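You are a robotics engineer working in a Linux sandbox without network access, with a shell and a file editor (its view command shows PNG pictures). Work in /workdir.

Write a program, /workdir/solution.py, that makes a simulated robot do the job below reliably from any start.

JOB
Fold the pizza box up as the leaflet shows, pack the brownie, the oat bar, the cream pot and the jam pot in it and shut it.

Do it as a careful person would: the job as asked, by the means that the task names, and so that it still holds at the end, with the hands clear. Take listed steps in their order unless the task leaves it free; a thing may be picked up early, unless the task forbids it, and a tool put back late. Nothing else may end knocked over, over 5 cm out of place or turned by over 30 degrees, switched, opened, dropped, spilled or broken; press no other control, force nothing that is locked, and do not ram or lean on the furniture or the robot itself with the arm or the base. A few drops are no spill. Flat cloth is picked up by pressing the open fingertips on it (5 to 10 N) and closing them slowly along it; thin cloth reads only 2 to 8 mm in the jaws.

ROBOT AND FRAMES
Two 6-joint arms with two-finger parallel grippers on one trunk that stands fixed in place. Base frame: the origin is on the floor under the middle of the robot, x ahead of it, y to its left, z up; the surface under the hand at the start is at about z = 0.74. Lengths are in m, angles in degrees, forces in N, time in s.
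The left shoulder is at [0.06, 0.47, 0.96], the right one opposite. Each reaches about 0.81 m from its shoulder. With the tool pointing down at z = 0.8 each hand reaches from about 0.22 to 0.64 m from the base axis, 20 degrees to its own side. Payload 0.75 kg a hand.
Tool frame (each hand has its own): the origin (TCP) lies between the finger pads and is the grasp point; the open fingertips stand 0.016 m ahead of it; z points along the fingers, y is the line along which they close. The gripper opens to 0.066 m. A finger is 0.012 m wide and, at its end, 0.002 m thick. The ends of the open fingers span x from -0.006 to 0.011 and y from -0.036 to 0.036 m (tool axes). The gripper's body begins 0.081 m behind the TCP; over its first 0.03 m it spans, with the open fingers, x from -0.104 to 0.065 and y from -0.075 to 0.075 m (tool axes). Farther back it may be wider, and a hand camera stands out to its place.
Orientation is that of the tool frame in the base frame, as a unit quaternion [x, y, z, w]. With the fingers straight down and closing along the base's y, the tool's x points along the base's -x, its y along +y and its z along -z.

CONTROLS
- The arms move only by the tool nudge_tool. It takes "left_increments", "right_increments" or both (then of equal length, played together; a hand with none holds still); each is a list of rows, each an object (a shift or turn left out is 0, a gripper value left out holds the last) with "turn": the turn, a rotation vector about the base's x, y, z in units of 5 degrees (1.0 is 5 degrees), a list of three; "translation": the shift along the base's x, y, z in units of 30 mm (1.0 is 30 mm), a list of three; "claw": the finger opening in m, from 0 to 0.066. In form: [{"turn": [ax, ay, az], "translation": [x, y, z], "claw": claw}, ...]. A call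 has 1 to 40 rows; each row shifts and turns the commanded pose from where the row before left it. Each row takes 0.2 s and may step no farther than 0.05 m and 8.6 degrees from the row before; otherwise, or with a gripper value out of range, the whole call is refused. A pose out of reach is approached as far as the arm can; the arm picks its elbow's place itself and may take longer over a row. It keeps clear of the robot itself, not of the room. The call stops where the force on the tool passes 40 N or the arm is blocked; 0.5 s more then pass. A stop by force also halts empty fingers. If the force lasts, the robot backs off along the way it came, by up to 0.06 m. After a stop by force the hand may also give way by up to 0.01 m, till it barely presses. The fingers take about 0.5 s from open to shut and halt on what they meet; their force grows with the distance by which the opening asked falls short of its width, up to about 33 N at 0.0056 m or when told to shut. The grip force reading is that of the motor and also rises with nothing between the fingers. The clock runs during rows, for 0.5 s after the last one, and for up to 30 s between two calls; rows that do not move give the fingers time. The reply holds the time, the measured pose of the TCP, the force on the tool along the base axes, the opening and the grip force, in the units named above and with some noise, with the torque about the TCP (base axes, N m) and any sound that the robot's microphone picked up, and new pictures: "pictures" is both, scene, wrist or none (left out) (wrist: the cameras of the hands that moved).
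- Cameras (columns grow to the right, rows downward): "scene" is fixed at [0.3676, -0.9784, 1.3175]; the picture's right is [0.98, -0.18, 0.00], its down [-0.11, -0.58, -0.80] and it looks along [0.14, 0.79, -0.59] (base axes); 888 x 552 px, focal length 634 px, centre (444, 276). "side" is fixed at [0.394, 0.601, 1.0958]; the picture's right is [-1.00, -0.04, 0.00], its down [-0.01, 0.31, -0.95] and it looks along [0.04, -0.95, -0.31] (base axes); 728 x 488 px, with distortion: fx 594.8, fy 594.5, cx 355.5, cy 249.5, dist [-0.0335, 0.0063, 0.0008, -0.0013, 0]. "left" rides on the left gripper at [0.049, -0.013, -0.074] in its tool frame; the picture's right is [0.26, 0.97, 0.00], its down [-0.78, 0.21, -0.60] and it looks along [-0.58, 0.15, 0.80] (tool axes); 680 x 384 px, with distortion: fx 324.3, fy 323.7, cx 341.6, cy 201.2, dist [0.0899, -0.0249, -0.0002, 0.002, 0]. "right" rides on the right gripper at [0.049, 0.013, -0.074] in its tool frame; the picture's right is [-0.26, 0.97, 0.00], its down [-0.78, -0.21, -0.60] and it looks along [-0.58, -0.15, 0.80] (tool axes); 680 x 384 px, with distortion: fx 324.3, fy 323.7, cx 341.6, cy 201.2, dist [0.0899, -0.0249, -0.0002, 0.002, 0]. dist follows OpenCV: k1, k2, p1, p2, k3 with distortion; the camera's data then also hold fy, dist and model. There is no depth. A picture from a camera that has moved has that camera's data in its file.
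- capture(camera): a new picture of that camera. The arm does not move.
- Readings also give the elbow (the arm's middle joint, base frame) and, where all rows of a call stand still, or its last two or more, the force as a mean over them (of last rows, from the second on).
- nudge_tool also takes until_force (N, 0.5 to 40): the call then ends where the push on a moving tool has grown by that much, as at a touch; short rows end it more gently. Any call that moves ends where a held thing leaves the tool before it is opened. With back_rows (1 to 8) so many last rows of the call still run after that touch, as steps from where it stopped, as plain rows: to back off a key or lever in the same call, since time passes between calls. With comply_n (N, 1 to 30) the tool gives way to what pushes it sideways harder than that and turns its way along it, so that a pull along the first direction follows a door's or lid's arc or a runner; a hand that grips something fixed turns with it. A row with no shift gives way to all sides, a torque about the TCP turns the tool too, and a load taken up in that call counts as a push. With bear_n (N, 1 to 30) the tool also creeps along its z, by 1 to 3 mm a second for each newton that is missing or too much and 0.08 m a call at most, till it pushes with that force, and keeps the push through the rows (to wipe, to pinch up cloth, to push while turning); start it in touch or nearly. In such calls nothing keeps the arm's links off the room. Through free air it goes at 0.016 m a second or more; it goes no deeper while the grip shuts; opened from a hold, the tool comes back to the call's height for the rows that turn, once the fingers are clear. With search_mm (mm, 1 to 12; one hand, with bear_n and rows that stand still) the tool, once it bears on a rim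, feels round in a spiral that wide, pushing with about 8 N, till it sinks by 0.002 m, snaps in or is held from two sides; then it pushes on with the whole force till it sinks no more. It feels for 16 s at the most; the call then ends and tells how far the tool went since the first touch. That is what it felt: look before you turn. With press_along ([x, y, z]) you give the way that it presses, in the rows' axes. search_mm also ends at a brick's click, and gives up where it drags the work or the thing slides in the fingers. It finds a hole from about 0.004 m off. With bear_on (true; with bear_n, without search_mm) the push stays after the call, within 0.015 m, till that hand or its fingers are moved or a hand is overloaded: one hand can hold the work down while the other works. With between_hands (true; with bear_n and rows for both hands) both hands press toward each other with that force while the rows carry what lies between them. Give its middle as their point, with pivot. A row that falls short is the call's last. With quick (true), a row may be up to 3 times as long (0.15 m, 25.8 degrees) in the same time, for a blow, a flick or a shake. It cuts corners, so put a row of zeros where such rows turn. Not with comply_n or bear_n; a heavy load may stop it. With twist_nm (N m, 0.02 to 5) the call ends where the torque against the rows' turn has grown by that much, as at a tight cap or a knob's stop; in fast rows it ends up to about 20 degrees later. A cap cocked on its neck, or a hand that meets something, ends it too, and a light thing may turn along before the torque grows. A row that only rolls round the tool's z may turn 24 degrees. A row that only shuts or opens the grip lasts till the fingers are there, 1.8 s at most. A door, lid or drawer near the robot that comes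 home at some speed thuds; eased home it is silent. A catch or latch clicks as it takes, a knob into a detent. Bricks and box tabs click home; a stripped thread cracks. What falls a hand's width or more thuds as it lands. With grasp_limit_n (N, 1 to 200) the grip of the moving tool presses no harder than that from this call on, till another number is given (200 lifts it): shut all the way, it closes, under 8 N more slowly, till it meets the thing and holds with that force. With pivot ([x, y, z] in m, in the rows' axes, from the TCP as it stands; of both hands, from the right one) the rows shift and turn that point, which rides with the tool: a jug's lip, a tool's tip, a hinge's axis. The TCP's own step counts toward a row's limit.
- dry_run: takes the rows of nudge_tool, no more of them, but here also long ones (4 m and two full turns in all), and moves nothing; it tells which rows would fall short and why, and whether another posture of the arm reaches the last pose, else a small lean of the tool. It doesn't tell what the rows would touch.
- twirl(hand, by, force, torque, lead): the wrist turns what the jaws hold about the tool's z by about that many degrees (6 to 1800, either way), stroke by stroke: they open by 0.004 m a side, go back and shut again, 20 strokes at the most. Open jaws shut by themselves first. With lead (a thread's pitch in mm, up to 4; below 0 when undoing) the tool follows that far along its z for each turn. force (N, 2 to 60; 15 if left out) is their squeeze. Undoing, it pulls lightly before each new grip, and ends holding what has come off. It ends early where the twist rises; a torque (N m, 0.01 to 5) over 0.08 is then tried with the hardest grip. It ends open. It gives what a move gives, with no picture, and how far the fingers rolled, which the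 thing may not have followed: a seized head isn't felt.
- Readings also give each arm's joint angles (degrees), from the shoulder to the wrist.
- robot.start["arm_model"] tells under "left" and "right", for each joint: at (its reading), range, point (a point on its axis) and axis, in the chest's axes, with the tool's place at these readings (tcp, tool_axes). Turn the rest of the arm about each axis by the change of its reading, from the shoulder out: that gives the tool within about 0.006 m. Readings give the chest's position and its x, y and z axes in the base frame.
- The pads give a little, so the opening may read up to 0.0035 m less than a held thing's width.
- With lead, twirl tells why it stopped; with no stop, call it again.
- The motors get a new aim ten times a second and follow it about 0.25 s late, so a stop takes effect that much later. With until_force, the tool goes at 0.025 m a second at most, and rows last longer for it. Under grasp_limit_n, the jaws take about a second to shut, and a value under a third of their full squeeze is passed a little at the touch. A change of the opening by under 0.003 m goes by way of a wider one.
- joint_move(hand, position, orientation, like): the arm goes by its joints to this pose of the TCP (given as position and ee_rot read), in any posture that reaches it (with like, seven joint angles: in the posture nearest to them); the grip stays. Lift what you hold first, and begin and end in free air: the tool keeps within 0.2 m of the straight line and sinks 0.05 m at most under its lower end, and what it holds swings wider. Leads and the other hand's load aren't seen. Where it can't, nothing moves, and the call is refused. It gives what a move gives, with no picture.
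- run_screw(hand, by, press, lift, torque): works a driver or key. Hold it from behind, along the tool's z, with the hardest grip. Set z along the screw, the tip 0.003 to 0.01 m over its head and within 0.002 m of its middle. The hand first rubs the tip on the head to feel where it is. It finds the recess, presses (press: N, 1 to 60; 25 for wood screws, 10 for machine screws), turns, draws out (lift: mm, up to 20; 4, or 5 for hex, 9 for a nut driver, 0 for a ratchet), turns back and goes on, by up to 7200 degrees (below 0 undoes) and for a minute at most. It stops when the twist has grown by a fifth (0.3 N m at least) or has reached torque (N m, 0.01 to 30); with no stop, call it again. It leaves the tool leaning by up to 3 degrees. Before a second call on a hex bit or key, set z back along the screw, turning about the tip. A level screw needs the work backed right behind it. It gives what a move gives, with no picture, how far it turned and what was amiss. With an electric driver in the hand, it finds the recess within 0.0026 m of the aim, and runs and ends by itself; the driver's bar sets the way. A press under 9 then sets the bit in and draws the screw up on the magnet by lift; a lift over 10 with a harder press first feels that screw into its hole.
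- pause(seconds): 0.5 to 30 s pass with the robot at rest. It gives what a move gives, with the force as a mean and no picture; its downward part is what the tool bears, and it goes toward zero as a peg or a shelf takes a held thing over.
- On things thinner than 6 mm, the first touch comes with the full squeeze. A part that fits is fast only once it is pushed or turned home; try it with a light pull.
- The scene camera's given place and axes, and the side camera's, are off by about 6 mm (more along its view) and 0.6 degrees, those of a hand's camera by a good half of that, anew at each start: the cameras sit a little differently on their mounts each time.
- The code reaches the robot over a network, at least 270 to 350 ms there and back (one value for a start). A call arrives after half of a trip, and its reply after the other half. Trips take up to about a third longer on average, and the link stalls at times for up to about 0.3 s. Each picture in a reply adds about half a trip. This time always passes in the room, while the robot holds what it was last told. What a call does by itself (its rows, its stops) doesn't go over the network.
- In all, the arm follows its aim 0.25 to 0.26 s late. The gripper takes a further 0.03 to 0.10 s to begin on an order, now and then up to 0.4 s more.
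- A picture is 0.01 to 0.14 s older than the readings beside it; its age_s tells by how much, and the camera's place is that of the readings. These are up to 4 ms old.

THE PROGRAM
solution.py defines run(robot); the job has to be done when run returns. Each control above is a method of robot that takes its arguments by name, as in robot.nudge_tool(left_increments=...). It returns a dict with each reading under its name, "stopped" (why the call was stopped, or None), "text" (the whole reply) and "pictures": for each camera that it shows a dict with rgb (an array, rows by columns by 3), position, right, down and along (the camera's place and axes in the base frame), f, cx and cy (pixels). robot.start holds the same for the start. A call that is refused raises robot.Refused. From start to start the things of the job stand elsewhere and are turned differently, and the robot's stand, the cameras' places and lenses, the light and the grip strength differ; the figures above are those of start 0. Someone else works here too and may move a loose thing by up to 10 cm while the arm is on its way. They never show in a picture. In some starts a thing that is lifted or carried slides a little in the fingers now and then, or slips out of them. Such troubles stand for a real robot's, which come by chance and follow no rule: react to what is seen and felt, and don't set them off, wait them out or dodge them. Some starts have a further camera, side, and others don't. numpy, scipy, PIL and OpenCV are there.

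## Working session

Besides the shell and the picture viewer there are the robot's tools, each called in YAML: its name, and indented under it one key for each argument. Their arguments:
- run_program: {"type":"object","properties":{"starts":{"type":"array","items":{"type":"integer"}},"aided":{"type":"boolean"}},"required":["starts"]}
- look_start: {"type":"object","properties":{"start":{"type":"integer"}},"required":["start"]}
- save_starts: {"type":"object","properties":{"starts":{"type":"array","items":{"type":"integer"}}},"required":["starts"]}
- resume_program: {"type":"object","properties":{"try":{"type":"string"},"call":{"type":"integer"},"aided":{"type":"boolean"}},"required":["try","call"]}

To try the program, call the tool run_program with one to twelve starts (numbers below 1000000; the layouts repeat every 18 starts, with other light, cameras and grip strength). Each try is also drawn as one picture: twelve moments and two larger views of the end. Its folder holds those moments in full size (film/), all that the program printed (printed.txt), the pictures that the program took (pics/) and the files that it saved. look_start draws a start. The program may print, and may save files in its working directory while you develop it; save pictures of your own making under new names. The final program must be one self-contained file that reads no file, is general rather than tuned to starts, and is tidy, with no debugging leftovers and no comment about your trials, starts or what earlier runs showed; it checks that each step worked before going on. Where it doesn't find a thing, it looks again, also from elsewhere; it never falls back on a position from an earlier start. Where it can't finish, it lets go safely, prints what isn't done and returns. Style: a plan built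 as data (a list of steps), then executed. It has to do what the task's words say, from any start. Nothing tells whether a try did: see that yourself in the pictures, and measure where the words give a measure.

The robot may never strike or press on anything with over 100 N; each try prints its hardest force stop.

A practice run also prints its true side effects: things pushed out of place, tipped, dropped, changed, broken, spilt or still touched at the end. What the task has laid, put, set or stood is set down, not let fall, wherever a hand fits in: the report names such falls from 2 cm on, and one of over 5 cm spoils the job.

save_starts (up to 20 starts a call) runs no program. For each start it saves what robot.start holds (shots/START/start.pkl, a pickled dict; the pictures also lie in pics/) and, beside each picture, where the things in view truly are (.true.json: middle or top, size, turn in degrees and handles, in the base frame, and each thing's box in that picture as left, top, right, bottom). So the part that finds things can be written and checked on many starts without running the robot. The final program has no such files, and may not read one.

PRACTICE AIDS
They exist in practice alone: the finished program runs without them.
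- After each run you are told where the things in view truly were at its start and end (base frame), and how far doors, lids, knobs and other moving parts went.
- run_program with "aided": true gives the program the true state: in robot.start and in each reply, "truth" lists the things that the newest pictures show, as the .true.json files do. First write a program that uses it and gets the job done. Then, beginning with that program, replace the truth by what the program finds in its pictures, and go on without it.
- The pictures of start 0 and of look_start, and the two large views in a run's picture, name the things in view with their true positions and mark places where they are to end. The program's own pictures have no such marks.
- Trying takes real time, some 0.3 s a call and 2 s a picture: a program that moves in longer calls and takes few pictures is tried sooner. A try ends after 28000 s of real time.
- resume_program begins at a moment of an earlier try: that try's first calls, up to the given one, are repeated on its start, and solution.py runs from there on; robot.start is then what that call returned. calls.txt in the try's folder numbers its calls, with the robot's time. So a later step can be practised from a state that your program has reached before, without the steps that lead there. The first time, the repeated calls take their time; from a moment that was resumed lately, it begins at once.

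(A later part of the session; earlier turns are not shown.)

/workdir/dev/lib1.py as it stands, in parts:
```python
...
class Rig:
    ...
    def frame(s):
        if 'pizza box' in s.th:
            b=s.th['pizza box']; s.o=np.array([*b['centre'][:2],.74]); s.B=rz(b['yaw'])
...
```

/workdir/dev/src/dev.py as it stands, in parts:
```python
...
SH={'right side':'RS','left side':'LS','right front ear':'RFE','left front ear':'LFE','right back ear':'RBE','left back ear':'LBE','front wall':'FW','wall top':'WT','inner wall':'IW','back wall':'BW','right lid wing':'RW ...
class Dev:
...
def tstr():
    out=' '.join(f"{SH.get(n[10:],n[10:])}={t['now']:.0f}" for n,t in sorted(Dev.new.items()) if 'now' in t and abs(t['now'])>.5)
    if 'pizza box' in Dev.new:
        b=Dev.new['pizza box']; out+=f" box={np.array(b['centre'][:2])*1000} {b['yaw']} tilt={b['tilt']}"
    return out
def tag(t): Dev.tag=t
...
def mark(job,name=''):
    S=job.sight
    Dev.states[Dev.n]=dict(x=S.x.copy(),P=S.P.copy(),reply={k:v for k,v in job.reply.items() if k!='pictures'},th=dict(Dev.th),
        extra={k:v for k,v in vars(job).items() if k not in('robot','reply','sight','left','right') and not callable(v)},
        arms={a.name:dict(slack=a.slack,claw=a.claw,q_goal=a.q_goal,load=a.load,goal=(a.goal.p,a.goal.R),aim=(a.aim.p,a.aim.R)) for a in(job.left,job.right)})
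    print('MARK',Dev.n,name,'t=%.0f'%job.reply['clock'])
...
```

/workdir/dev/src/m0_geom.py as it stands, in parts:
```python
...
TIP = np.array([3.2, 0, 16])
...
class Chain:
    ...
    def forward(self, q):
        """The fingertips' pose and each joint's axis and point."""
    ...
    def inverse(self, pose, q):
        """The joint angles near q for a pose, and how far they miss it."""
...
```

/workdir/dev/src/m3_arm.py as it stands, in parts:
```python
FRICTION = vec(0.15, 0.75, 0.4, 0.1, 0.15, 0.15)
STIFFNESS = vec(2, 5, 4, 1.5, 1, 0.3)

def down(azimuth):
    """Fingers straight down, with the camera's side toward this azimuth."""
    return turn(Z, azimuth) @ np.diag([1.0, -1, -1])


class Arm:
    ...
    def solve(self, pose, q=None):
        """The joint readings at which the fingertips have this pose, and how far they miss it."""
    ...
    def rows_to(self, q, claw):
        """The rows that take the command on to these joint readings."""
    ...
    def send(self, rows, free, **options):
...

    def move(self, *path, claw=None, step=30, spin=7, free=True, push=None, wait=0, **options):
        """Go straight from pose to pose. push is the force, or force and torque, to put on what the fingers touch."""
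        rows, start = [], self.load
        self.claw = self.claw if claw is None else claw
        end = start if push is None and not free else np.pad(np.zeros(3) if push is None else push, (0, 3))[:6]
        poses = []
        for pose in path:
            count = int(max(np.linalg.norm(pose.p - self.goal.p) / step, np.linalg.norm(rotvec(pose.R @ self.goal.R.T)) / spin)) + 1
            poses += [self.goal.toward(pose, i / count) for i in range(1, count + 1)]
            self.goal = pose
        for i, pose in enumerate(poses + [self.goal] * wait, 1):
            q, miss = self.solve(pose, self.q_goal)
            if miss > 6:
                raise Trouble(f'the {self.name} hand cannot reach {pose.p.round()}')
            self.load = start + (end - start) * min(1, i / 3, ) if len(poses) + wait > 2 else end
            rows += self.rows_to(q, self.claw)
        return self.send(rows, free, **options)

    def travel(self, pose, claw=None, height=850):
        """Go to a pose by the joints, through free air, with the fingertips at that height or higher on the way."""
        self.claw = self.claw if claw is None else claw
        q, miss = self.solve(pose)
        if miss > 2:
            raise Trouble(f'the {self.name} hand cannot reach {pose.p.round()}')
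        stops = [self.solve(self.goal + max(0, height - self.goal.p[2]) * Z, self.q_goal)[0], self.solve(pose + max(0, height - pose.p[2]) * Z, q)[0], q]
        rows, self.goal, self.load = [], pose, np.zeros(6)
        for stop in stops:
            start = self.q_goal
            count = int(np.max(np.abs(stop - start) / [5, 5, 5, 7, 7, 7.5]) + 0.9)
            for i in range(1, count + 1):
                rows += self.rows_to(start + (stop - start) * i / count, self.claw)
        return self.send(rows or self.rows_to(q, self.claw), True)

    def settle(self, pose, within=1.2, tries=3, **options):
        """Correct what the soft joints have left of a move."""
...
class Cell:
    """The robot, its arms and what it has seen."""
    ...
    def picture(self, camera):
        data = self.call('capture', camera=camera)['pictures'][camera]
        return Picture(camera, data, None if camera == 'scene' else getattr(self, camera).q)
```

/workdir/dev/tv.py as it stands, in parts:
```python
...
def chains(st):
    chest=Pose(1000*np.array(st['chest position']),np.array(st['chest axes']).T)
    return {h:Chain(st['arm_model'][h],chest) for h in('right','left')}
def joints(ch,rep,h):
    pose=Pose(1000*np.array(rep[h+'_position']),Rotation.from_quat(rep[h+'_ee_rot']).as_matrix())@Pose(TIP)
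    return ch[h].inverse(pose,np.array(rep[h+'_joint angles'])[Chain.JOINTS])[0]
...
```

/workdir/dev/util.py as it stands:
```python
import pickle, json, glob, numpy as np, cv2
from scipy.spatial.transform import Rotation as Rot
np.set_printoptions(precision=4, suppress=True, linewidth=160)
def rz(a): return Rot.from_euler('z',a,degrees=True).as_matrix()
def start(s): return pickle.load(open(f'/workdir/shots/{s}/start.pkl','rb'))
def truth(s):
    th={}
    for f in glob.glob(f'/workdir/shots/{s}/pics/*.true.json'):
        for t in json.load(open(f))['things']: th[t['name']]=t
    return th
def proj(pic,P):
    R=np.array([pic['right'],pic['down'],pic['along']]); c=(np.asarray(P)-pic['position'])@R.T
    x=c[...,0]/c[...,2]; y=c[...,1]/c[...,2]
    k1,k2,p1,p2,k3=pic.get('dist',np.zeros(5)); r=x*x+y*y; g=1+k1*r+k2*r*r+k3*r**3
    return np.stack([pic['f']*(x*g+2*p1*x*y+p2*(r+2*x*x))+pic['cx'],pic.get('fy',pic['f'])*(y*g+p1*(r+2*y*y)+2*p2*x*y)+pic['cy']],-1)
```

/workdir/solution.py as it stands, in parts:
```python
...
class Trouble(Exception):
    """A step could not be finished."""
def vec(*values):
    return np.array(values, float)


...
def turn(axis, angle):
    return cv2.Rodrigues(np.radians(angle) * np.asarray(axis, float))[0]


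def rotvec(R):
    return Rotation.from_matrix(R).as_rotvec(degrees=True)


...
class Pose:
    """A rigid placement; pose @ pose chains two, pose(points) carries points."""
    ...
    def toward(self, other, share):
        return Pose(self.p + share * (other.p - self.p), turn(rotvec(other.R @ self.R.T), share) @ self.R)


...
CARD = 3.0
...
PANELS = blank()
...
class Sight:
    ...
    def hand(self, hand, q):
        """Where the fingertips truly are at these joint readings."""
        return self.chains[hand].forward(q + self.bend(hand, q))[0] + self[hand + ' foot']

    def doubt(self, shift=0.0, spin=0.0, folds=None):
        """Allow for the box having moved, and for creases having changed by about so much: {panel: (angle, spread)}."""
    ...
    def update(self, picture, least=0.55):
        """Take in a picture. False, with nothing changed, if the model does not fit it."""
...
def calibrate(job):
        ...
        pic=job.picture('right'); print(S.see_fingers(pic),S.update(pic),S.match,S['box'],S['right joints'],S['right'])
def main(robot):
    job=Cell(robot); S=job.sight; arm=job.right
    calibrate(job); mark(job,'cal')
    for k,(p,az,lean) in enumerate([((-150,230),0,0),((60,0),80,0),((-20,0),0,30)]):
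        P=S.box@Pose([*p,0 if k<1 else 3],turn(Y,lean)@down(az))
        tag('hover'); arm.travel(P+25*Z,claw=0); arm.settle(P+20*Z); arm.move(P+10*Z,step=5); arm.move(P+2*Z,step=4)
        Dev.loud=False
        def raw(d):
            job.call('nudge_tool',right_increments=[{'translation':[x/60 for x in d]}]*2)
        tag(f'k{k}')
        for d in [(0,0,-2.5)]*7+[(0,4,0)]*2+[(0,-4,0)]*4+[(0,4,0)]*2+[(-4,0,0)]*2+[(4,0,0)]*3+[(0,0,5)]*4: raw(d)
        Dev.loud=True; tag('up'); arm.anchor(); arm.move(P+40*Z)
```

```bash
cd /workdir/dev; cat > t5.py <<'EOF'
from tv import *
np.set_printoptions(precision=2, suppress=True, linewidth=220)
log=pickle.load(open('/workdir/runs/016_start0/log.pkl','rb')); st=log[-1][1]; ch=chains(st); c=ch['right']
for k in range(3):
    idx=[i for i,e in enumerate(log) if e[0]==f'k{k}']; q0=joints(ch,log[idx[0]-1][1],'right'); P0=c.forward(q0)[0]; d=np.zeros(3); print('k',k,q0)
    for i in idx:
        rep=log[i][1]; d+=np.array(log[i][2][1]['right_increments'][0]['translation'])*60
        q=joints(ch,rep,'right'); qc=c.inverse(P0+d,q)[0]; P,A,Pj=c.forward(q); F=np.array(rep['right_wrist_force']); T=np.array(rep['right_torque'])
        tau=np.cross(A,P(-TIP)-Pj)@F/1000+A@T
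        print(d.round(0),(P.p-P0.p).round(1),F.round(0),'e',q-qc,'tau',tau.round(1),(rep['stopped'] or '')[:10])
        if rep['stopped']: break
EOF
python t5.py
```

```text
k 0 [-3.09 47.49 75.27 -1.87 57.69  7.75]
[ 0.  0. -2.] [ 0.7  0.6 -1.3] [-2. -0.  4.] e [ 0.07 -0.09 -0.09 -0.    0.07 -0.04] tau [-0.3 -1.5  0.  -0.   0.7  0.1] 
[ 0.  0. -5.] [ 0.8  0.5 -1.4] [-6. -0.  7.] e [ 0.06 -0.34 -0.12  0.    0.35 -0.06] tau [-0.4 -2.4  0.4 -0.1  1.4  0. ] 
[ 0.  0. -8.] [ 1.   0.5 -1.5] [-9. -1. 11.] e [ 0.06 -0.67  0.01  0.    0.44 -0.07] tau [-0.7 -3.3  0.9 -0.1  2.2  0. ] 
[  0.   0. -10.] [ 1.   0.4 -1.6] [-12.   0.  14.] e [ 0.1  -0.95  0.02 -0.13  0.7   0.03] tau [-0.4 -4.6  1.  -0.1  2.7  0. ] 
[  0.   0. -12.] [ 1.1  0.4 -1.7] [-15.   1.  19.] e [ 0.1  -1.21  0.01 -0.12  0.97  0.02] tau [-0.2 -6.   1.4  0.   3.6  0.1] 
[  0.   0. -15.] [ 1.2  0.3 -1.8] [-11.  -0.  23.] e [ 0.09 -1.47  0.01 -0.12  1.24 -0.  ] tau [-0.5 -8.8 -1.  -0.1  2.9  0. ] 
[  0.   0. -18.] [ 1.2  0.1 -1.9] [-14.   1.  25.] e [ 0.07 -1.76  0.04 -0.11  1.5  -0.03] tau [-0.1 -9.1 -0.3  0.   3.6  0. ] 
[  0.   4. -18.] [ 1.2  0.  -1.9] [-12.  -2.  27.] e [-0.33 -1.79  0.1  -0.26  1.34 -0.46] tau [ -1.6 -10.7  -1.7  -0.5   3.2   0. ] 
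[  0.   8. -18.] [ 1.3  0.1 -1.9] [-16.  -2.  26.] e [-0.68 -1.66 -0.14 -0.53  1.58 -0.56] tau [-1.7 -9.7 -0.3 -0.6  3.8 -0. ] 
[  0.   4. -18.] [ 1.3  0.1 -1.9] [-21.  -1.  26.] e [-0.24 -1.69 -0.08 -0.52  1.56 -0.11] tau [-1.1 -8.5  1.4 -0.4  4.5 -0.1] 
[  0.   0. -18.] [ 1.3 -0.  -1.9] [-23.   2.  26.] e [ 0.16 -1.8   0.14 -0.39  1.34  0.1 ] tau [ 0.3 -8.1  2.4  0.1  5.  -0. ] 
[  0.  -4. -18.] [ 1.3  0.1 -2. ] [-20.   3.  26.] e [ 0.47 -1.84  0.23  0.02  1.27  0.08] tau [ 0.6 -8.7  1.3  0.2  4.5  0. ] 
[  0.  -8. -18.] [ 1.2  0.  -2. ] [-23.   5.  26.] e [ 0.81 -1.84  0.23  0.3   1.39  0.14] tau [ 1.7 -8.2  2.3  0.6  5.   0.1] 
[  0.  -4. -18.] [ 1.3  0.  -2. ] [-19.   3.  26.] e [ 0.37 -1.78  0.1   0.3   1.44 -0.31] tau [ 0.8 -8.9  0.9  0.3  4.3 -0. ] 
[  0.   0. -18.] [ 1.3  0.1 -2. ] [-15.   1.  27.] e [ 0.02 -1.73  0.01  0.02  1.49 -0.5 ] tau [  0.  -10.   -0.5  -0.    3.7  -0. ] 
[ -4.   0. -18.] [ 1.2  0.2 -1.9] [-5.  1. 24.] e [ 0.06 -1.55 -0.44 -0.01  1.07 -0.44] tau [  0.2 -10.7  -3.7   0.    1.6   0. ] 
[ -8.   0. -18.] [ 1.1  0.2 -1.7] [ 1.  0. 20.] e [ 0.1  -1.28 -1.06 -0.03  0.84 -0.38] tau [  0.1 -10.1  -4.9   0.    0.3  -0. ] 
[ -4.   0. -18.] [ 1.1  0.3 -1.7] [-15.  -0.  20.] e [ 0.09 -1.95  0.33 -0.05  0.12 -0.36] tau [-0.7 -7.   0.5 -0.1  2.9  0. ] 
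[  0.   0. -18.] [ 1.2  0.2 -1.8] [-23.   1.  24.] e [ 0.04 -2.07  0.65 -0.01  0.72 -0.46] tau [-0.1 -7.2  2.6  0.   4.8 -0. ] 
[  4.   0. -18.] [ 1.6  0.8 -1.2] [2. 1. 3.] e [ 0.13 -2.24  0.89 -0.1   1.46 -0.32] tau [ 0.3 -1.9 -1.3  0.2 -0.2  0. ] stopped in
k 1 [ 34.91  33.25 103.58  -2.03  43.8  -34.12]
[ 0.  0. -2.] [-0.1 -0.  -1.1] [1. 0. 8.] e [ 0.01 -0.2   0.02  0.01  0.18 -0.  ] tau [-0.2 -3.4 -1.8 -0.   0.1  0.1] 
[ 0.  0. -5.] [ 0.  -0.  -1.2] [-2. -2. 13.] e [ 0.05 -0.57  0.11 -0.15  0.35  0.15] tau [-0.2 -4.6 -1.3 -0.   0.8  0.1] 
[ 0.  0. -8.] [ 0.2  0.  -1.2] [-4. -2. 19.] e [-0.01 -0.96  0.21  0.02  0.53 -0.04] tau [ 0.1 -6.4 -1.3  0.1  1.4  0.1] 
[  0.   0. -10.] [ 0.4  0.1 -1.3] [-6. -4. 23.] e [-0.01 -1.27  0.16  0.04  0.87 -0.06] tau [-0.1 -7.6 -1.  -0.   2.   0. ] 
[  0.   0. -12.] [ 0.5  0.2 -1.5] [-9. -5. 27.] e [-0.02 -1.63  0.26  0.04  1.02 -0.08] tau [ 0.4 -8.6 -0.5  0.1  2.6  0. ] 
[  0.   0. -15.] [ 1.3  1.  -1.2] [-9. -5. 30.] e [ 0.01 -2.05  0.33  0.05  1.03 -0.06] tau [  0.1 -10.   -1.3   0.    2.6   0.1] 
[  0.   0. -18.] [ 1.6  1.1 -1.3] [-12.  -8.  33.] e [ 0.   -2.35  0.28  0.06  1.38 -0.09] tau [ -0.1 -10.2   0.1  -0.    3.6   0.1] 
[  0.   4. -18.] [ 2.3  1.6 -1.5] [-14. -11.  31.] e [-0.39 -2.59  0.87 -0.14  0.8  -0.32] tau [-0.5 -8.9  1.6 -0.2  3.9  0. ] 
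[  0.   8. -18.] [ 5.2  4.4 -1.4] [-13. -13.  29.] e [-0.69 -2.55  0.78 -0.33  0.5  -0.23] tau [-1.7 -8.5  1.6 -0.6  3.6  0. ] 
[  0.   4. -18.] [ 5.4  4.7 -1.5] [-7. -6. 30.] e [-0.23 -2.21  0.08 -0.31  0.87  0.21] tau [ -0.4 -10.3  -1.8  -0.2   2.4   0. ] 
[  0.   0. -18.] [ 5.4  4.6 -1.7] [-3. -1. 32.] e [ 0.15 -2.02 -0.3  -0.13  0.84  0.46] tau [  0.4 -12.6  -4.9  -0.    1.1   0.1] 
[  0.  -4. -18.] [ 5.4  4.6 -1.6] [-3.  2. 30.] e [ 0.48 -1.93 -0.54  0.22  0.65  0.44] tau [  1.2 -11.9  -5.3   0.3   0.6   0.1] 
[  0.  -8. -18.] [ 5.3  4.6 -1.6] [-0.  7. 28.] e [ 0.89 -1.88 -0.65  0.39  0.26  0.65] tau [  2.4 -12.2  -7.    0.7  -0.5   0.1] 
[  0.  -4. -18.] [ 5.3  4.6 -1.5] [-6.  1. 24.] e [ 0.38 -2.17 -0.07  0.55 -0.05 -0.06] tau [ 1.8 -9.5 -3.4  0.5  0.7  0.1] 
[  0.   0. -18.] [ 5.3  4.7 -1.5] [-8. -5. 25.] e [-0.07 -2.28  0.18  0.54  0.15 -0.5 ] tau [ 0.2 -8.5 -1.1  0.1  1.8  0.1] 
[ -4.   0. -18.] [ 5.3  4.6 -1.5] [-0.  0. 27.] e [-0.33 -1.83 -0.78  0.39  0.77 -0.66] tau [  0.1 -10.9  -5.1  -0.1   0.3   0. ] 
[ -8.   0. -18.] [ 5.2  4.7 -1.5] [ 6.  2. 25.] e [-0.58 -1.71 -1.06  0.2   0.34 -0.93] tau [ -0.7 -11.6  -7.7  -0.4  -1.1  -0. ] 
[ -4.   0. -18.] [ 5.2  4.7 -1.4] [-6. -4. 24.] e [-0.26 -2.11 -0.21  0.19 -0.09 -0.59] tau [ 0.1 -9.  -2.4 -0.1  1.1 -0. ] 
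[  0.   0. -18.] [ 5.4  4.7 -1.5] [-10.  -5.  25.] e [ 0.04 -2.21  0.04  0.2   0.34 -0.14] tau [ 0.4 -8.3 -0.6  0.   2.1  0. ] 
[  4.   0. -18.] [ 5.5  4.7 -1.6] [-14.  -6.  28.] e [ 0.28 -2.38  0.44  0.38  0.57 -0.02] tau [ 1.  -8.7  0.6  0.3  3.   0.1] 
[  4.   0. -12.] [ 5.4  4.5 -1.5] [-10.  -2.  19.] e [ 0.27 -1.6   0.2   0.36  0.26 -0.01] tau [ 1.4 -6.2 -0.   0.5  1.8  0.1] 
[ 4.  0. -8.] [ 5.3  4.5 -1.4] [-4.  1.  9.] e [ 0.23 -0.88  0.08  0.51 -0.23 -0.31] tau [ 1.3 -3.6 -0.9  0.4  0.4  0. ] 
[ 4.  0. -2.] [ 4.5  3.1 -1.1] [-2.  2.  7.] e [ 0.13 -0.19  0.    0.5  -0.38 -0.39] tau [ 1.2 -3.  -1.5  0.4 -0.2  0. ] 
[4. 0. 2.] [ 2.6  0.4 -1.1] [1. 1. 2.] e [-0.02  0.48  0.01  0.48 -0.26 -0.51] tau [ 0.1 -1.2 -1.1  0.1 -0.5  0. ] 
k 2 [ 37.03  34.53 108.48 -58.13  26.63  97.15]
[ 0.  0. -2.] [ 0.6  0.6 -0.1] [-6. -5.  9.] e [ 0.06 -0.3   0.01  0.01  0.11  0.08] tau [-0.5 -2.8  0.9  0.1  1.1 -0. ] 
[ 0.  0. -5.] [ 1.3  0.8 -0.1] [-7. -4. 11.] e [ 0.07 -0.59 -0.06  0.33  0.34 -0.22] tau [-0.1 -3.5  0.7  0.1  1.1  0. ] 
[ 0.  0. -8.] [ 2.1  1.1 -0.3] [-7. -5. 15.] e [ 0.1  -0.87  0.08 -0.24  0.32  0.2 ] tau [-0.8 -5.1  0.1 -0.1  1.6 -0. ] 
[  0.   0. -10.] [ 2.8  1.4 -0.2] [-9. -5. 17.] e [ 0.15 -1.14 -0.08  0.32  0.71 -0.34] tau [-0.3 -5.9  0.2 -0.   1.6  0. ] 
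[  0.   0. -12.] [ 3.6  2.  -0.3] [-10.  -6.  20.] e [ 0.19 -1.43 -0.06  0.24  0.78 -0.29] tau [-0.5 -6.8  0.  -0.1  1.9 -0. ] 
[  0.   0. -15.] [ 5.2  2.8 -0.6] [-12.  -6.  22.] e [ 0.14 -1.65 -0.08 -0.13  0.66 -0.13] tau [-0.1 -7.6 -0.  -0.1  1.9 -0. ] 
[  0.   0. -18.] [ 6.4  3.7 -0.4] [-12.  -7.  25.] e [ 0.13 -1.95 -0.1  -0.17  0.61 -0.15] tau [-0.4 -9.1 -0.7 -0.2  2.1 -0. ] 
[  0.   4. -18.] [ 8.1  5.1 -0.3] [-12. -10.  24.] e [-0.29 -1.98  0.02 -0.67  0.36  0.32] tau [-1.4 -8.4  0.4 -0.2  2.4 -0.1] 
[  0.   8. -18.] [ 9.4  6.5 -0.1] [-11. -11.  23.] e [-0.62 -2.    0.04 -0.68  0.36  0.24] tau [-2.2 -8.1  0.4 -0.4  2.6 -0.2] 
[  0.   4. -18.] [ 9.7  6.8 -0.1] [-6. -4. 22.] e [-0.14 -1.69 -0.6  -0.32  0.76  0.1 ] tau [-0.7 -8.7 -2.3 -0.5  1.6 -0. ] 
[  0.   0. -18.] [ 9.8  6.9 -0.2] [-2. -1. 22.] e [ 0.23 -1.51 -0.93 -0.31  0.68 -0.02] tau [  0.  -10.   -4.5  -0.8   0.9   0.1] 
[  0.  -4. -18.] [ 9.8  6.9 -0.3] [-1.  2. 22.] e [ 0.53 -1.39 -1.15 -0.45  0.39  0.24] tau [  1.2 -10.7  -5.8  -0.9   0.1   0.1] 
[  0.  -8. -18.] [ 9.6  6.9 -0.2] [ 4.  6. 17.] e [ 0.83 -1.32 -1.31 -0.62  0.09  0.54] tau [ 1.6 -9.5 -7.2 -1.  -0.8  0.2] 
[  0.  -4. -18.] [ 9.6  6.9 -0.1] [ 0. -0. 17.] e [ 0.33 -1.59 -0.79 -0.91 -0.3   0.45] tau [ 0.1 -8.2 -4.5 -0.8  0.  -0. ] 
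[  0.   0. -18.] [ 9.6  6.9 -0. ] [-2. -3. 17.] e [ 0.01 -1.74 -0.5  -0.9  -0.1   0.46] tau [-0.8 -7.8 -3.2 -0.7  0.8 -0. ] 
[ -4.   0. -18.] [9.6 6.9 0. ] [ 6.  1. 16.] e [-0.32 -1.41 -1.22 -0.53 -0.12 -0.06] tau [-0.8 -8.9 -6.6 -1.2 -0.1  0.1] 
[ -8.   0. -18.] [ 7.7  6.6 -0.1] [11.  3. 14.] e [-0.47 -1.25 -1.44 -1.07 -0.12  0.29] tau [-1.1 -8.9 -8.2 -1.5 -0.3  0.1] 
[ -4.   0. -18.] [ 7.4  6.6 -0.1] [ 3. -3. 17.] e [-0.12 -1.6  -0.7  -1.37 -0.1   0.75] tau [-1.7 -8.3 -4.7 -1.1  0.8 -0.1] 
[  0.   0. -18.] [ 7.5  6.5 -0.3] [-7. -5. 20.] e [ 0.19 -1.84 -0.26 -0.73  0.12  0.44] tau [-0.6 -7.9 -1.7 -0.5  1.2 -0.1] 
[  4.   0. -18.] [ 8.3  6.9 -0.5] [-13.  -6.  24.] e [ 0.4  -2.08  0.11 -0.11  0.11  0.09] tau [ 0.2 -8.7 -0.4 -0.1  1.6 -0. ] 
[  4.   0. -12.] [ 8.6  7.  -0.5] [-6. -3. 17.] e [ 0.35 -1.26 -0.25 -0.42 -0.08  0.36] tau [ 0.1 -6.8 -1.5 -0.3  0.8 -0. ] 
[ 4.  0. -8.] [ 8.4  6.9 -0.4] [-1. -0. 13.] e [ 0.34 -0.51 -0.45 -1.07 -0.3   0.99] tau [ 0.2 -6.1 -3.2 -0.5  0.   0. ] 
[ 4.  0. -2.] [ 7.6  6.2 -0.1] [3. 2. 7.] e [ 0.27  0.14 -0.67 -0.72 -0.41  0.59] tau [ 0.2 -4.5 -3.6 -0.6 -0.6 -0. ] 
[4. 0. 2.] [ 5.6  4.9 -0.2] [5. 2. 2.] e [ 0.3   0.73 -0.65 -0.62 -0.38  0.75] tau [ 0.1 -2.2 -2.9 -0.5 -0.8 -0. ] 
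```

```bash
cd /workdir/dev; python - <<'EOF'
s=open('src/m3_arm.py').read()
s=s.replace("STIFFNESS = vec(2, 5, 4, 1.5, 1, 0.3)","STIFFNESS = vec(2.2, 4.4, 4, 1.35, 2.5, 0.18)")
old=s[s.index("    def move(self"):s.index("    def travel(self")]
new='''    def move(self, *path, claw=None, step=30, spin=7, free=True, push=None, wait=0, **options):
        """Go straight from pose to pose; claw may list one opening for each. push is the force and the torque
        (N mm, about the fingertips) to put on what the fingers touch; in touch it lasts till another is given."""
        rows, stops, start = [], [], self.load
        end = push if push is not None else np.zeros(6) if free else start
        for pose, self.claw in zip(path, np.broadcast_to(self.claw if claw is None else claw, len(path))):
            count = int(max(np.linalg.norm(pose.p - self.goal.p) / step, np.linalg.norm(rotvec(pose.R @ self.goal.R.T)) / spin)) + 1
            stops += [(self.goal.toward(pose, i / count), self.claw) for i in range(1, count + 1)]
            self.goal = pose
        stops += stops[-1:] * wait
        for i, (pose, opening) in enumerate(stops, 1):
            q, miss = self.solve(pose, self.q_goal)
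            if miss > 6:
                raise Trouble(f'the {self.name} hand cannot reach {pose.p.round()}')
            self.load = start + (end - start) * min(1, i / min(3, len(stops)))
            rows += self.rows_to(q, opening)
        return self.send(rows, free, **options)

'''
s=s.replace(old,new)
open('src/m3_arm.py','w').write(s)
EOF
cat > src/m4_fold.py <<'EOF'
def wrench(force, lever, torque=0):
    return np.r_[force, np.cross(lever, force) + torque]


def in_steps(openings):
    """These openings, ending at the last one, with no change of under 3 mm."""
    steps = [openings[-1]]
    for opening in openings[-2::-1]:
        steps.append(opening if opening - steps[-1] > 3.2 else steps[-1])
    return steps[::-1]


class Bite:
    """A flap's fold with one hand. The inner fingertip pins the card inside the crease, the outer finger takes the
    flap's edge, and the hand rolls and shuts so that neither slides. In the section, u runs outward from the crease."""

    def __init__(self, frame, length, inside, start, side):
        self.frame, self.length, self.side = frame, length, side
        self.pin = vec(-inside, CARD)
        chord = self.edge(start) - self.pin
        rest = np.radians(-np.degrees(np.arcsin(CARD / (chord[0] + 2))))
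        self.depth = chord @ [-np.sin(rest), np.cos(rest)]

    def edge(self, angle):
        c, s = np.cos(np.radians(angle)), np.sin(np.radians(angle))
        return vec(self.length * c + CARD / 2 * s, CARD / 2 + self.length * s - CARD / 2 * c)

    def grip(self, angle):
        """The hand's inward lean and its opening with the flap at this angle."""
        chord = self.edge(angle) - self.pin
        slant = np.arcsin(min(1, self.depth / np.linalg.norm(chord)))
        return np.degrees(np.arctan2(chord[1], chord[0]) - slant), np.linalg.norm(chord) * np.cos(slant) - 0.087 * self.depth

    def pose(self, lean, opening):
        R = turn(-Y, lean)
        return self.frame @ Pose(vec(self.pin[0], 0, self.pin[1]) + R[:, 0] * opening / 2, R @ down(90 * self.side))

    def push(self, pose, press, inward, moment):
        return wrench(self.frame.R @ vec(-inward, 0, -press), self.frame([self.pin[0], 0, self.pin[1]]) - pose.p, -moment * self.frame.R[:, 1])


def crease_frame(sight, name, along=0):
    """On the table under a crease: x outward, y along the crease."""
    panel = PANELS[name]
    R = np.array([panel.out, np.cross(Z, panel.out), Z]).T
    return sight.box @ Pose(panel.crease * [1, 1, 0] + along * R[:, 1], R)


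EOF
python - <<'EOF'
s=open('/workdir/dev/e.py').read()
s=s[:s.index('def main')]
open('/workdir/dev/cal.py','w').write(s)
EOF
cat > mk.sh <<'EOF'
cd /workdir/dev; cat src/m*.py src/dev.py cal.py e.py > ../solution.py; python -m py_compile ../solution.py
EOF
cat > e.py <<'EOF'
def look(job,folds={}):
    S=job.sight; S.doubt(4,1.5,folds); pic=job.picture('right'); ok=S.update(pic); t=tstr()
    pic=job.picture('scene'); ok2=S.update(pic)
    print('  see',ok,ok2,S['box'],{SH.get(k,k):round(S.angles[k],1) for k in folds},'|',tstr())
def bite(job,name,start,end,L=43.3,inside=17,side=1,G=18,N=18,P=5,chunks=2,along=0):
    S=job.sight; arm=job.right; b=Bite(crease_frame(S,name,along),L,inside,start,side); lean,w=b.grip(start)
    w0=min(66,w+5); P0=b.pose(lean,w0); tag(f'{SH[name]}{start:.0f}>{end}'); Dev.loud=False
    if np.linalg.norm(arm.goal.p-P0.p)>90 or np.linalg.norm(rotvec(arm.goal.R@P0.R.T))>60: arm.travel(P0+60*Z,claw=w0)
    else: arm.move(P0+60*Z,claw=w0)
    arm.move(P0+14*Z,step=15); arm.settle(P0+8*Z,tries=2); Dev.loud=True
    bear=dict(free=False,bear_n=N,press_along=[0,0,-1],grasp_limit_n=G)
    arm.move(P0,step=4,free=False)
    arm.move(P0,wait=3,push=b.push(P0,N+3,0,0),**bear)
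    P1=b.pose(lean,w); arm.move(P1,claw=w-8,wait=4,push=b.push(P1,N+3,P,0),**bear)
    angles=np.linspace(start,end,max(6,int((end-start)/4))+1)[1:]; grips=[b.grip(a) for a in angles]
    claws=in_steps([min(w-8,g[1]-(8 if a<60 else 2.5)) for a,g in zip(angles,grips)])
    for part in np.array_split(np.arange(len(angles)),chunks):
        path=[b.pose(*grips[i]) for i in part]; print('   want',angles[part[-1]].round(),np.array(grips[part[-1]]))
        arm.move(*path,claw=[max(0,claws[i]) for i in part],push=b.push(path[-1],N+3,P,300),pictures='both',**bear)
    lean,w=grips[-1]; w2=min(66,w+30); Dev.loud=False
    back=[b.grip(a) for a in np.linspace(end,max(start,end-35),5)[1:]]
    arm.move(*[b.pose(*g) for g in back],claw=min(66,back[-1][1]+6),push=b.push(arm.goal,8,0,0),free=False,grasp_limit_n=200)
    arm.move(arm.goal+-arm.goal.R[:,2]*45,Pose(P0.p+70*Z,P0.R),claw=[arm.claw,66]); Dev.loud=True
    look(job,{name:(max(start,end-28),14)}); mark(job)
    return Dev.th['pizza box '+name]['now']
def main(robot):
    job=Cell(robot); calibrate(job); mark(job,'cal')
    a=bite(job,'left side',0,24,side=-1)
    a=bite(job,'left side',a,65,side=-1)
    a=bite(job,'left side',a,95,side=-1,chunks=1)
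    a=bite(job,'left side',a,120,side=-1,chunks=1)
EOF
sh mk.sh
```

```text
(no output)
```

run_program:
  starts: [0]
  aided: true

```text
start 0: the program ran to its end; ended at 109 s after 57 calls; force stops 1, the hardest at 52 N; side effects: none; picture: runs/017_start0/film.png
truly, at the start (base frame, m): pizza box middle [0.462, -0.25, 0.741], turned 169.0 degrees; brownie middle [0.557, 0.09, 0.757], turned -98.0 degrees; pizza box inside top [0.462, -0.252, 0.743], turned 169.0 degrees; oat bar middle [0.535, 0.0, 0.755], turned -15.0 degrees; cream pot middle [0.449, 0.113, 0.755], turned -102.0 degrees; jam pot middle [0.431, 0.025, 0.755], turned -102.0 degrees; pizza box right side middle [0.356, -0.23, 0.741], turned to 0.0 degrees (shut 90.0, open 0.0); pizza box right front ear middle [0.378, -0.116, 0.741], turned to -0.0 degrees (shut 90.0, open 0.0); pizza box front wall middle [0.484, -0.139, 0.741], turned to -0.0 degrees (shut 90.0, open 0.0); pizza box wall top middle [0.488, -0.114, 0.741], turned to 0.0 degrees (shut 90.0, open 0.0); pizza box right back ear middle [0.335, -0.34, 0.741], turned to 0.0 degrees (shut 90.0, open 0.0); pizza box back wall middle [0.441, -0.361, 0.741], turned to -0.0 degrees (shut 90.0, open 0.0); pizza box inner wall middle [0.493, -0.09, 0.741], turned to 0.0 degrees (shut 90.0, open 0.0); snack tray middle [0.494, 0.057, 0.742], turned -102.0 degrees; pizza box left side middle [0.569, -0.27, 0.741], turned to 0.0 degrees (shut 90.0, open 0.0); pizza box left front ear middle [0.59, -0.157, 0.741], turned to -0.0 degrees (shut 90.0, open 0.0)
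truly, at the end (base frame, m): pizza box middle [0.416, -0.251, 0.741], turned 170.0 degrees; brownie middle [0.557, 0.09, 0.757], turned -98.0 degrees; pizza box inside top [0.415, -0.253, 0.743], turned 170.0 degrees; oat bar middle [0.535, 0.0, 0.755], turned -15.0 degrees; cream pot middle [0.449, 0.113, 0.755], turned -102.0 degrees; jam pot middle [0.431, 0.025, 0.755], turned -102.0 degrees; pizza box left side middle [0.52, -0.27, 0.749], turned to 21.6 degrees (shut 90.0, open 0.0); pizza box left front ear middle [0.541, -0.156, 0.749], turned to -0.0 degrees (shut 90.0, open 0.0); pizza box left back ear middle [0.5, -0.381, 0.749], turned to 0.1 degrees (shut 90.0, open 0.0); pizza box front wall middle [0.436, -0.14, 0.742], turned to 0.2 degrees (shut 90.0, open 0.0); pizza box back wall middle [0.395, -0.363, 0.742], turned to 0.1 degrees (shut 90.0, open 0.0); pizza box wall top middle [0.44, -0.115, 0.742], turned to -0.1 degrees (shut 90.0, open 0.0); pizza box inner wall middle [0.444, -0.091, 0.742], turned to -0.0 degrees (shut 90.0, open 0.0); pizza box right side middle [0.309, -0.232, 0.742], turned to 0.4 degrees (shut 90.0, open 0.0); pizza box left lid wing middle [0.473, -0.489, 0.742], turned to 0.3 degrees (shut 90.0, open 0.0); pizza box right front ear middle [0.33, -0.118, 0.742], turned to 0.4 degrees (shut 90.0, open 0.0)
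truly, parts that move: pizza box right side turns from 90 (shut) to 0 (open) degrees: 0 at the start, 0 to 0.4 on the way, 0.4 at the end; pizza box right front ear turns from 90 (shut) to 0 (open) degrees: -0 at the start, -0 to 0.5 on the way, 0.4 at the end; pizza box front wall turns from 90 (shut) to 0 (open) degrees: -0 at the start, -0 to 0.7 on the way, 0.2 at the end; pizza box wall top turns from 90 (shut) to 0 (open) degrees: 0 at the start, -0.1 to 0 on the way, -0.1 at the end; pizza box right back ear turns from 90 (shut) to 0 (open) degrees: 0 at the start, 0 to 1.2 on the way, 0.9 at the end; pizza box back wall turns from 90 (shut) to 0 (open) degrees: -0 at the start, -0 to 0.3 on the way, 0.1 at the end; pizza box inner wall turns from 90 (shut) to 0 (open) degrees: 0 at the start, 0 to 0 on the way, -0 at the end; pizza box left side turns from 90 (shut) to 0 (open) degrees: 0 at the start, 0 to 33.1 on the way, 21.6 at the end
1.] w=56.2 g=13.7   LS=24 box=[ 460. -249.] 169.0 tilt=0
  see True True [ 458.2 -248.8  740.6  169.3] {'LS': np.float64(6.4)} | LS=6 box=[ 458. -249.] 169.0 tilt=0
MARK 21  t=47
26 LS6>65 r p=[-102.9   -1.8    3.2] d=[-1.2 -1.8  1.8] dr=[-0.2  0.2 -0.1] F=[2. 1. 2.] T=[ 2. -1.  0.] w=65.9 g=0.1   
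27 LS6>65 r p=[-103.1   -1.5    1.4] d=[-1.3 -1.5 -0. ] dr=[-0.4  0.3  0.1] F=[ 0.  0. 33.] T=[ 1. -4. -0.] w=65.9 g=0.0   
28 LS6>65 r p=[-96.5   0.2   1.8] d=[2.8 0.2 0.3] dr=[-0.1 -0.1 -0.2] F=[-15.  -7.  17.] T=[ 2. -5.  0.] w=54.8 g=10.7   
   want 36.0 [18.3 57. ]
29 LS6>65 r p=[-93.6   0.4  11.4] d=[ 3.   0.4 -0.6] dr=[-0.4 -0.2  0.1] F=[-11.  -4.  20.] T=[ 1. -7. -1.] w=50.3 g=5.7   LS=33 box=[ 452. -249.] 169.0 tilt=0
   want 65.0 [40.1 51.5]
30 LS6>65 r p=[-86.   -0.1  19.8] d=[ 3.2 -0.1  0.2] dr=[-0.3 -0.3  0.4] F=[-5. -2. 23.] T=[-1. -3.  0.] w=47.4 g=0.0   LS=17 box=[ 450. -249.] 169.0 tilt=0
  see True True [ 445.3 -250.1  740.6  169.5] {'LS': np.float64(17.1)} | FW=1 LS=17 box=[ 445. -250.] 169.0 tilt=0
MARK 34  t=67
39 LS17>95 r p=[-99.7   0.3   3. ] d=[0.9 0.3 1.5] dr=[ 0.2 -0.2 -0.4] F=[8. 6. 2.] T=[ 1. -1.  0.] w=64.0 g=0.1   
40 LS17>95 r p=[-101.8   -0.4    1.2] d=[-1.3 -0.4 -0.3] dr=[-0.1  0.2 -0.9] F=[ 3.  1. 34.] T=[ 4.  2. -1.] w=63.3 g=0.0   
41 LS17>95 r p=[-96.4   1.1   1.9] d=[1.7 1.1 0.3] dr=[-0.1 -0.1 -0.9] F=[-11.  -3.  18.] T=[ 0. -4. -0.] w=52.2 g=9.7   
   want 95.0 [54.2 41.4]
42 LS17>95 r p=[-79.1  -0.   19.9] d=[ 2.5 -0.   0.1] dr=[-0.2 -0.4  0.8] F=[-5. -2. 25.] T=[-0. -1.  0.] w=35.9 g=0.1   FW=1 LS=20 RBE=1 box=[ 438. -251.] 169.0 tilt=0
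  see True True [ 433.  -252.1  740.6  169.7] {'LS': np.float64(22.6)} | LS=20 box=[ 433. -252.] 169.0 tilt=0
MARK 46  t=87
50 LS20>120 r p=[-101.3   -0.6    2. ] d=[-1.3 -0.6  0.6] dr=[ 0.1  0.3 -0.1] F=[10.  6.  3.] T=[-0.  1.  0.] w=61.1 g=0.4   
51 LS20>120 r p=[-101.8   -0.7    1.5] d=[-1.8 -0.7  0.1] dr=[-0.   0.2 -0.2] F=[ 6.  4. 32.] T=[ 0. -5.  1.] w=61.1 g=0.4   
52 LS20>120 r p=[-96.5   0.    1.7] d=[1.  0.  0.1] dr=[-0.2  0.1 -0.6] F=[-9. -2. 18.] T=[-1. -2. -1.] w=51.4 g=10.2   
   want 120.0 [71.  32.3]
53 LS20>120 r p=[-76.8  -0.7  26.8] d=[-2.1 -0.7  8.5] dr=[-0.8 -9.3  0.5] F=[1. 2. 5.] T=[-1. -7.  1.] w=29.6 g=0.1 stopped in row 23 (right hand): the force on the tool passed its limit at 52 N (the readin  LS=22 RBE=1 box=[ 427. -251.] 169.0 tilt=0
  see False True [ 417.7 -251.8  740.6  170. ] {'LS': np.float64(89.4)} | LS=22 box=[ 416. -251.] 170.0 tilt=0
MARK 57  t=108
```

```bash
cd /workdir/dev; sed -n 12,24p ../runs/017_start0/printed.txt | cut -c1-200; python v.py 17 4 450 17-18:r 29-30:r 17-18:s:400,200,640,340 29-30:s:400,200,640,340 42:r 53:r 42:s:400,200,640,340 53:s:300,100,780,380
```

```text
MARK 9 cal t=26
13 LS0>24 r p=[-102.7   -1.3    2.9] d=[-0.5 -1.3  1.5] dr=[-0.2  0.1 -0. ] F=[6. 5. 3.] T=[ 1. -1.  0.] w=65.9 g=0.0   
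14 LS0>24 r p=[-103.3   -1.5    1.9] d=[-1.1 -1.5  0.5] dr=[-0.3  0.3 -0.2] F=[11.  8. 26.] T=[-0. -5.  1.] w=65.9 g=0.7   
15 LS0>24 r p=[-98.   -0.6   2.2] d=[ 1.6 -0.6  0.7] dr=[-0.1  0.2 -0.5] F=[-2.  3. 16.] T=[-2. -2. -0.] w=57.7 g=14.2   
   want 12.0 [ 5.9 60. ]
16 LS0>24 r p=[-97.1  -0.5   6.4] d=[ 2.2 -0.5  0.4] dr=[-0.2  0.1 -0.6] F=[-13.  -5.  18.] T=[ 1. -8. -1.] w=57.3 g=15.9   LS=12 box=[ 460. -249.] 169.0 tilt=0
   want 24.0 [14.5 59. ]
17 LS0>24 r p=[-95.7  -0.4  10.6] d=[ 2.4 -0.4  0.2] dr=[-0.6  0.2 -0.4] F=[-11.  -5.  21.] T=[ 1. -8. -1.] w=56.2 g=13.7   LS=24 box=[ 460. -249.] 169.0 tilt=0
  see True True [ 458.2 -248.8  740.6  169.3] {'LS': np.float64(6.4)} | LS=6 box=[ 458. -249.] 169.0 tilt=0
MARK 21  t=47
26 LS6>65 r p=[-102.9   -1.8    3.2] d=[-1.2 -1.8  1.8] dr=[-0.2  0.2 -0.1] F=[2. 1. 2.] T=[ 2. -1.  0.] w=65.9 g=0.1   
27 LS6>65 r p=[-103.1   -1.5    1.4] d=[-1.3 -1.5 -0. ] dr=[-0.4  0.3  0.1] F=[ 0.  0. 33.] T=[ 1. -4. -0.] w=65.9 g=0.0   
28 LS6>65 r p=[-96.5   0.2   1.8] d=[2.8 0.2 0.3] dr=[-0.1 -0.1 -0.2] F=[-15.  -7.  17.] T=[ 2. -5.  0.] w=54.8 g=10.7   
```

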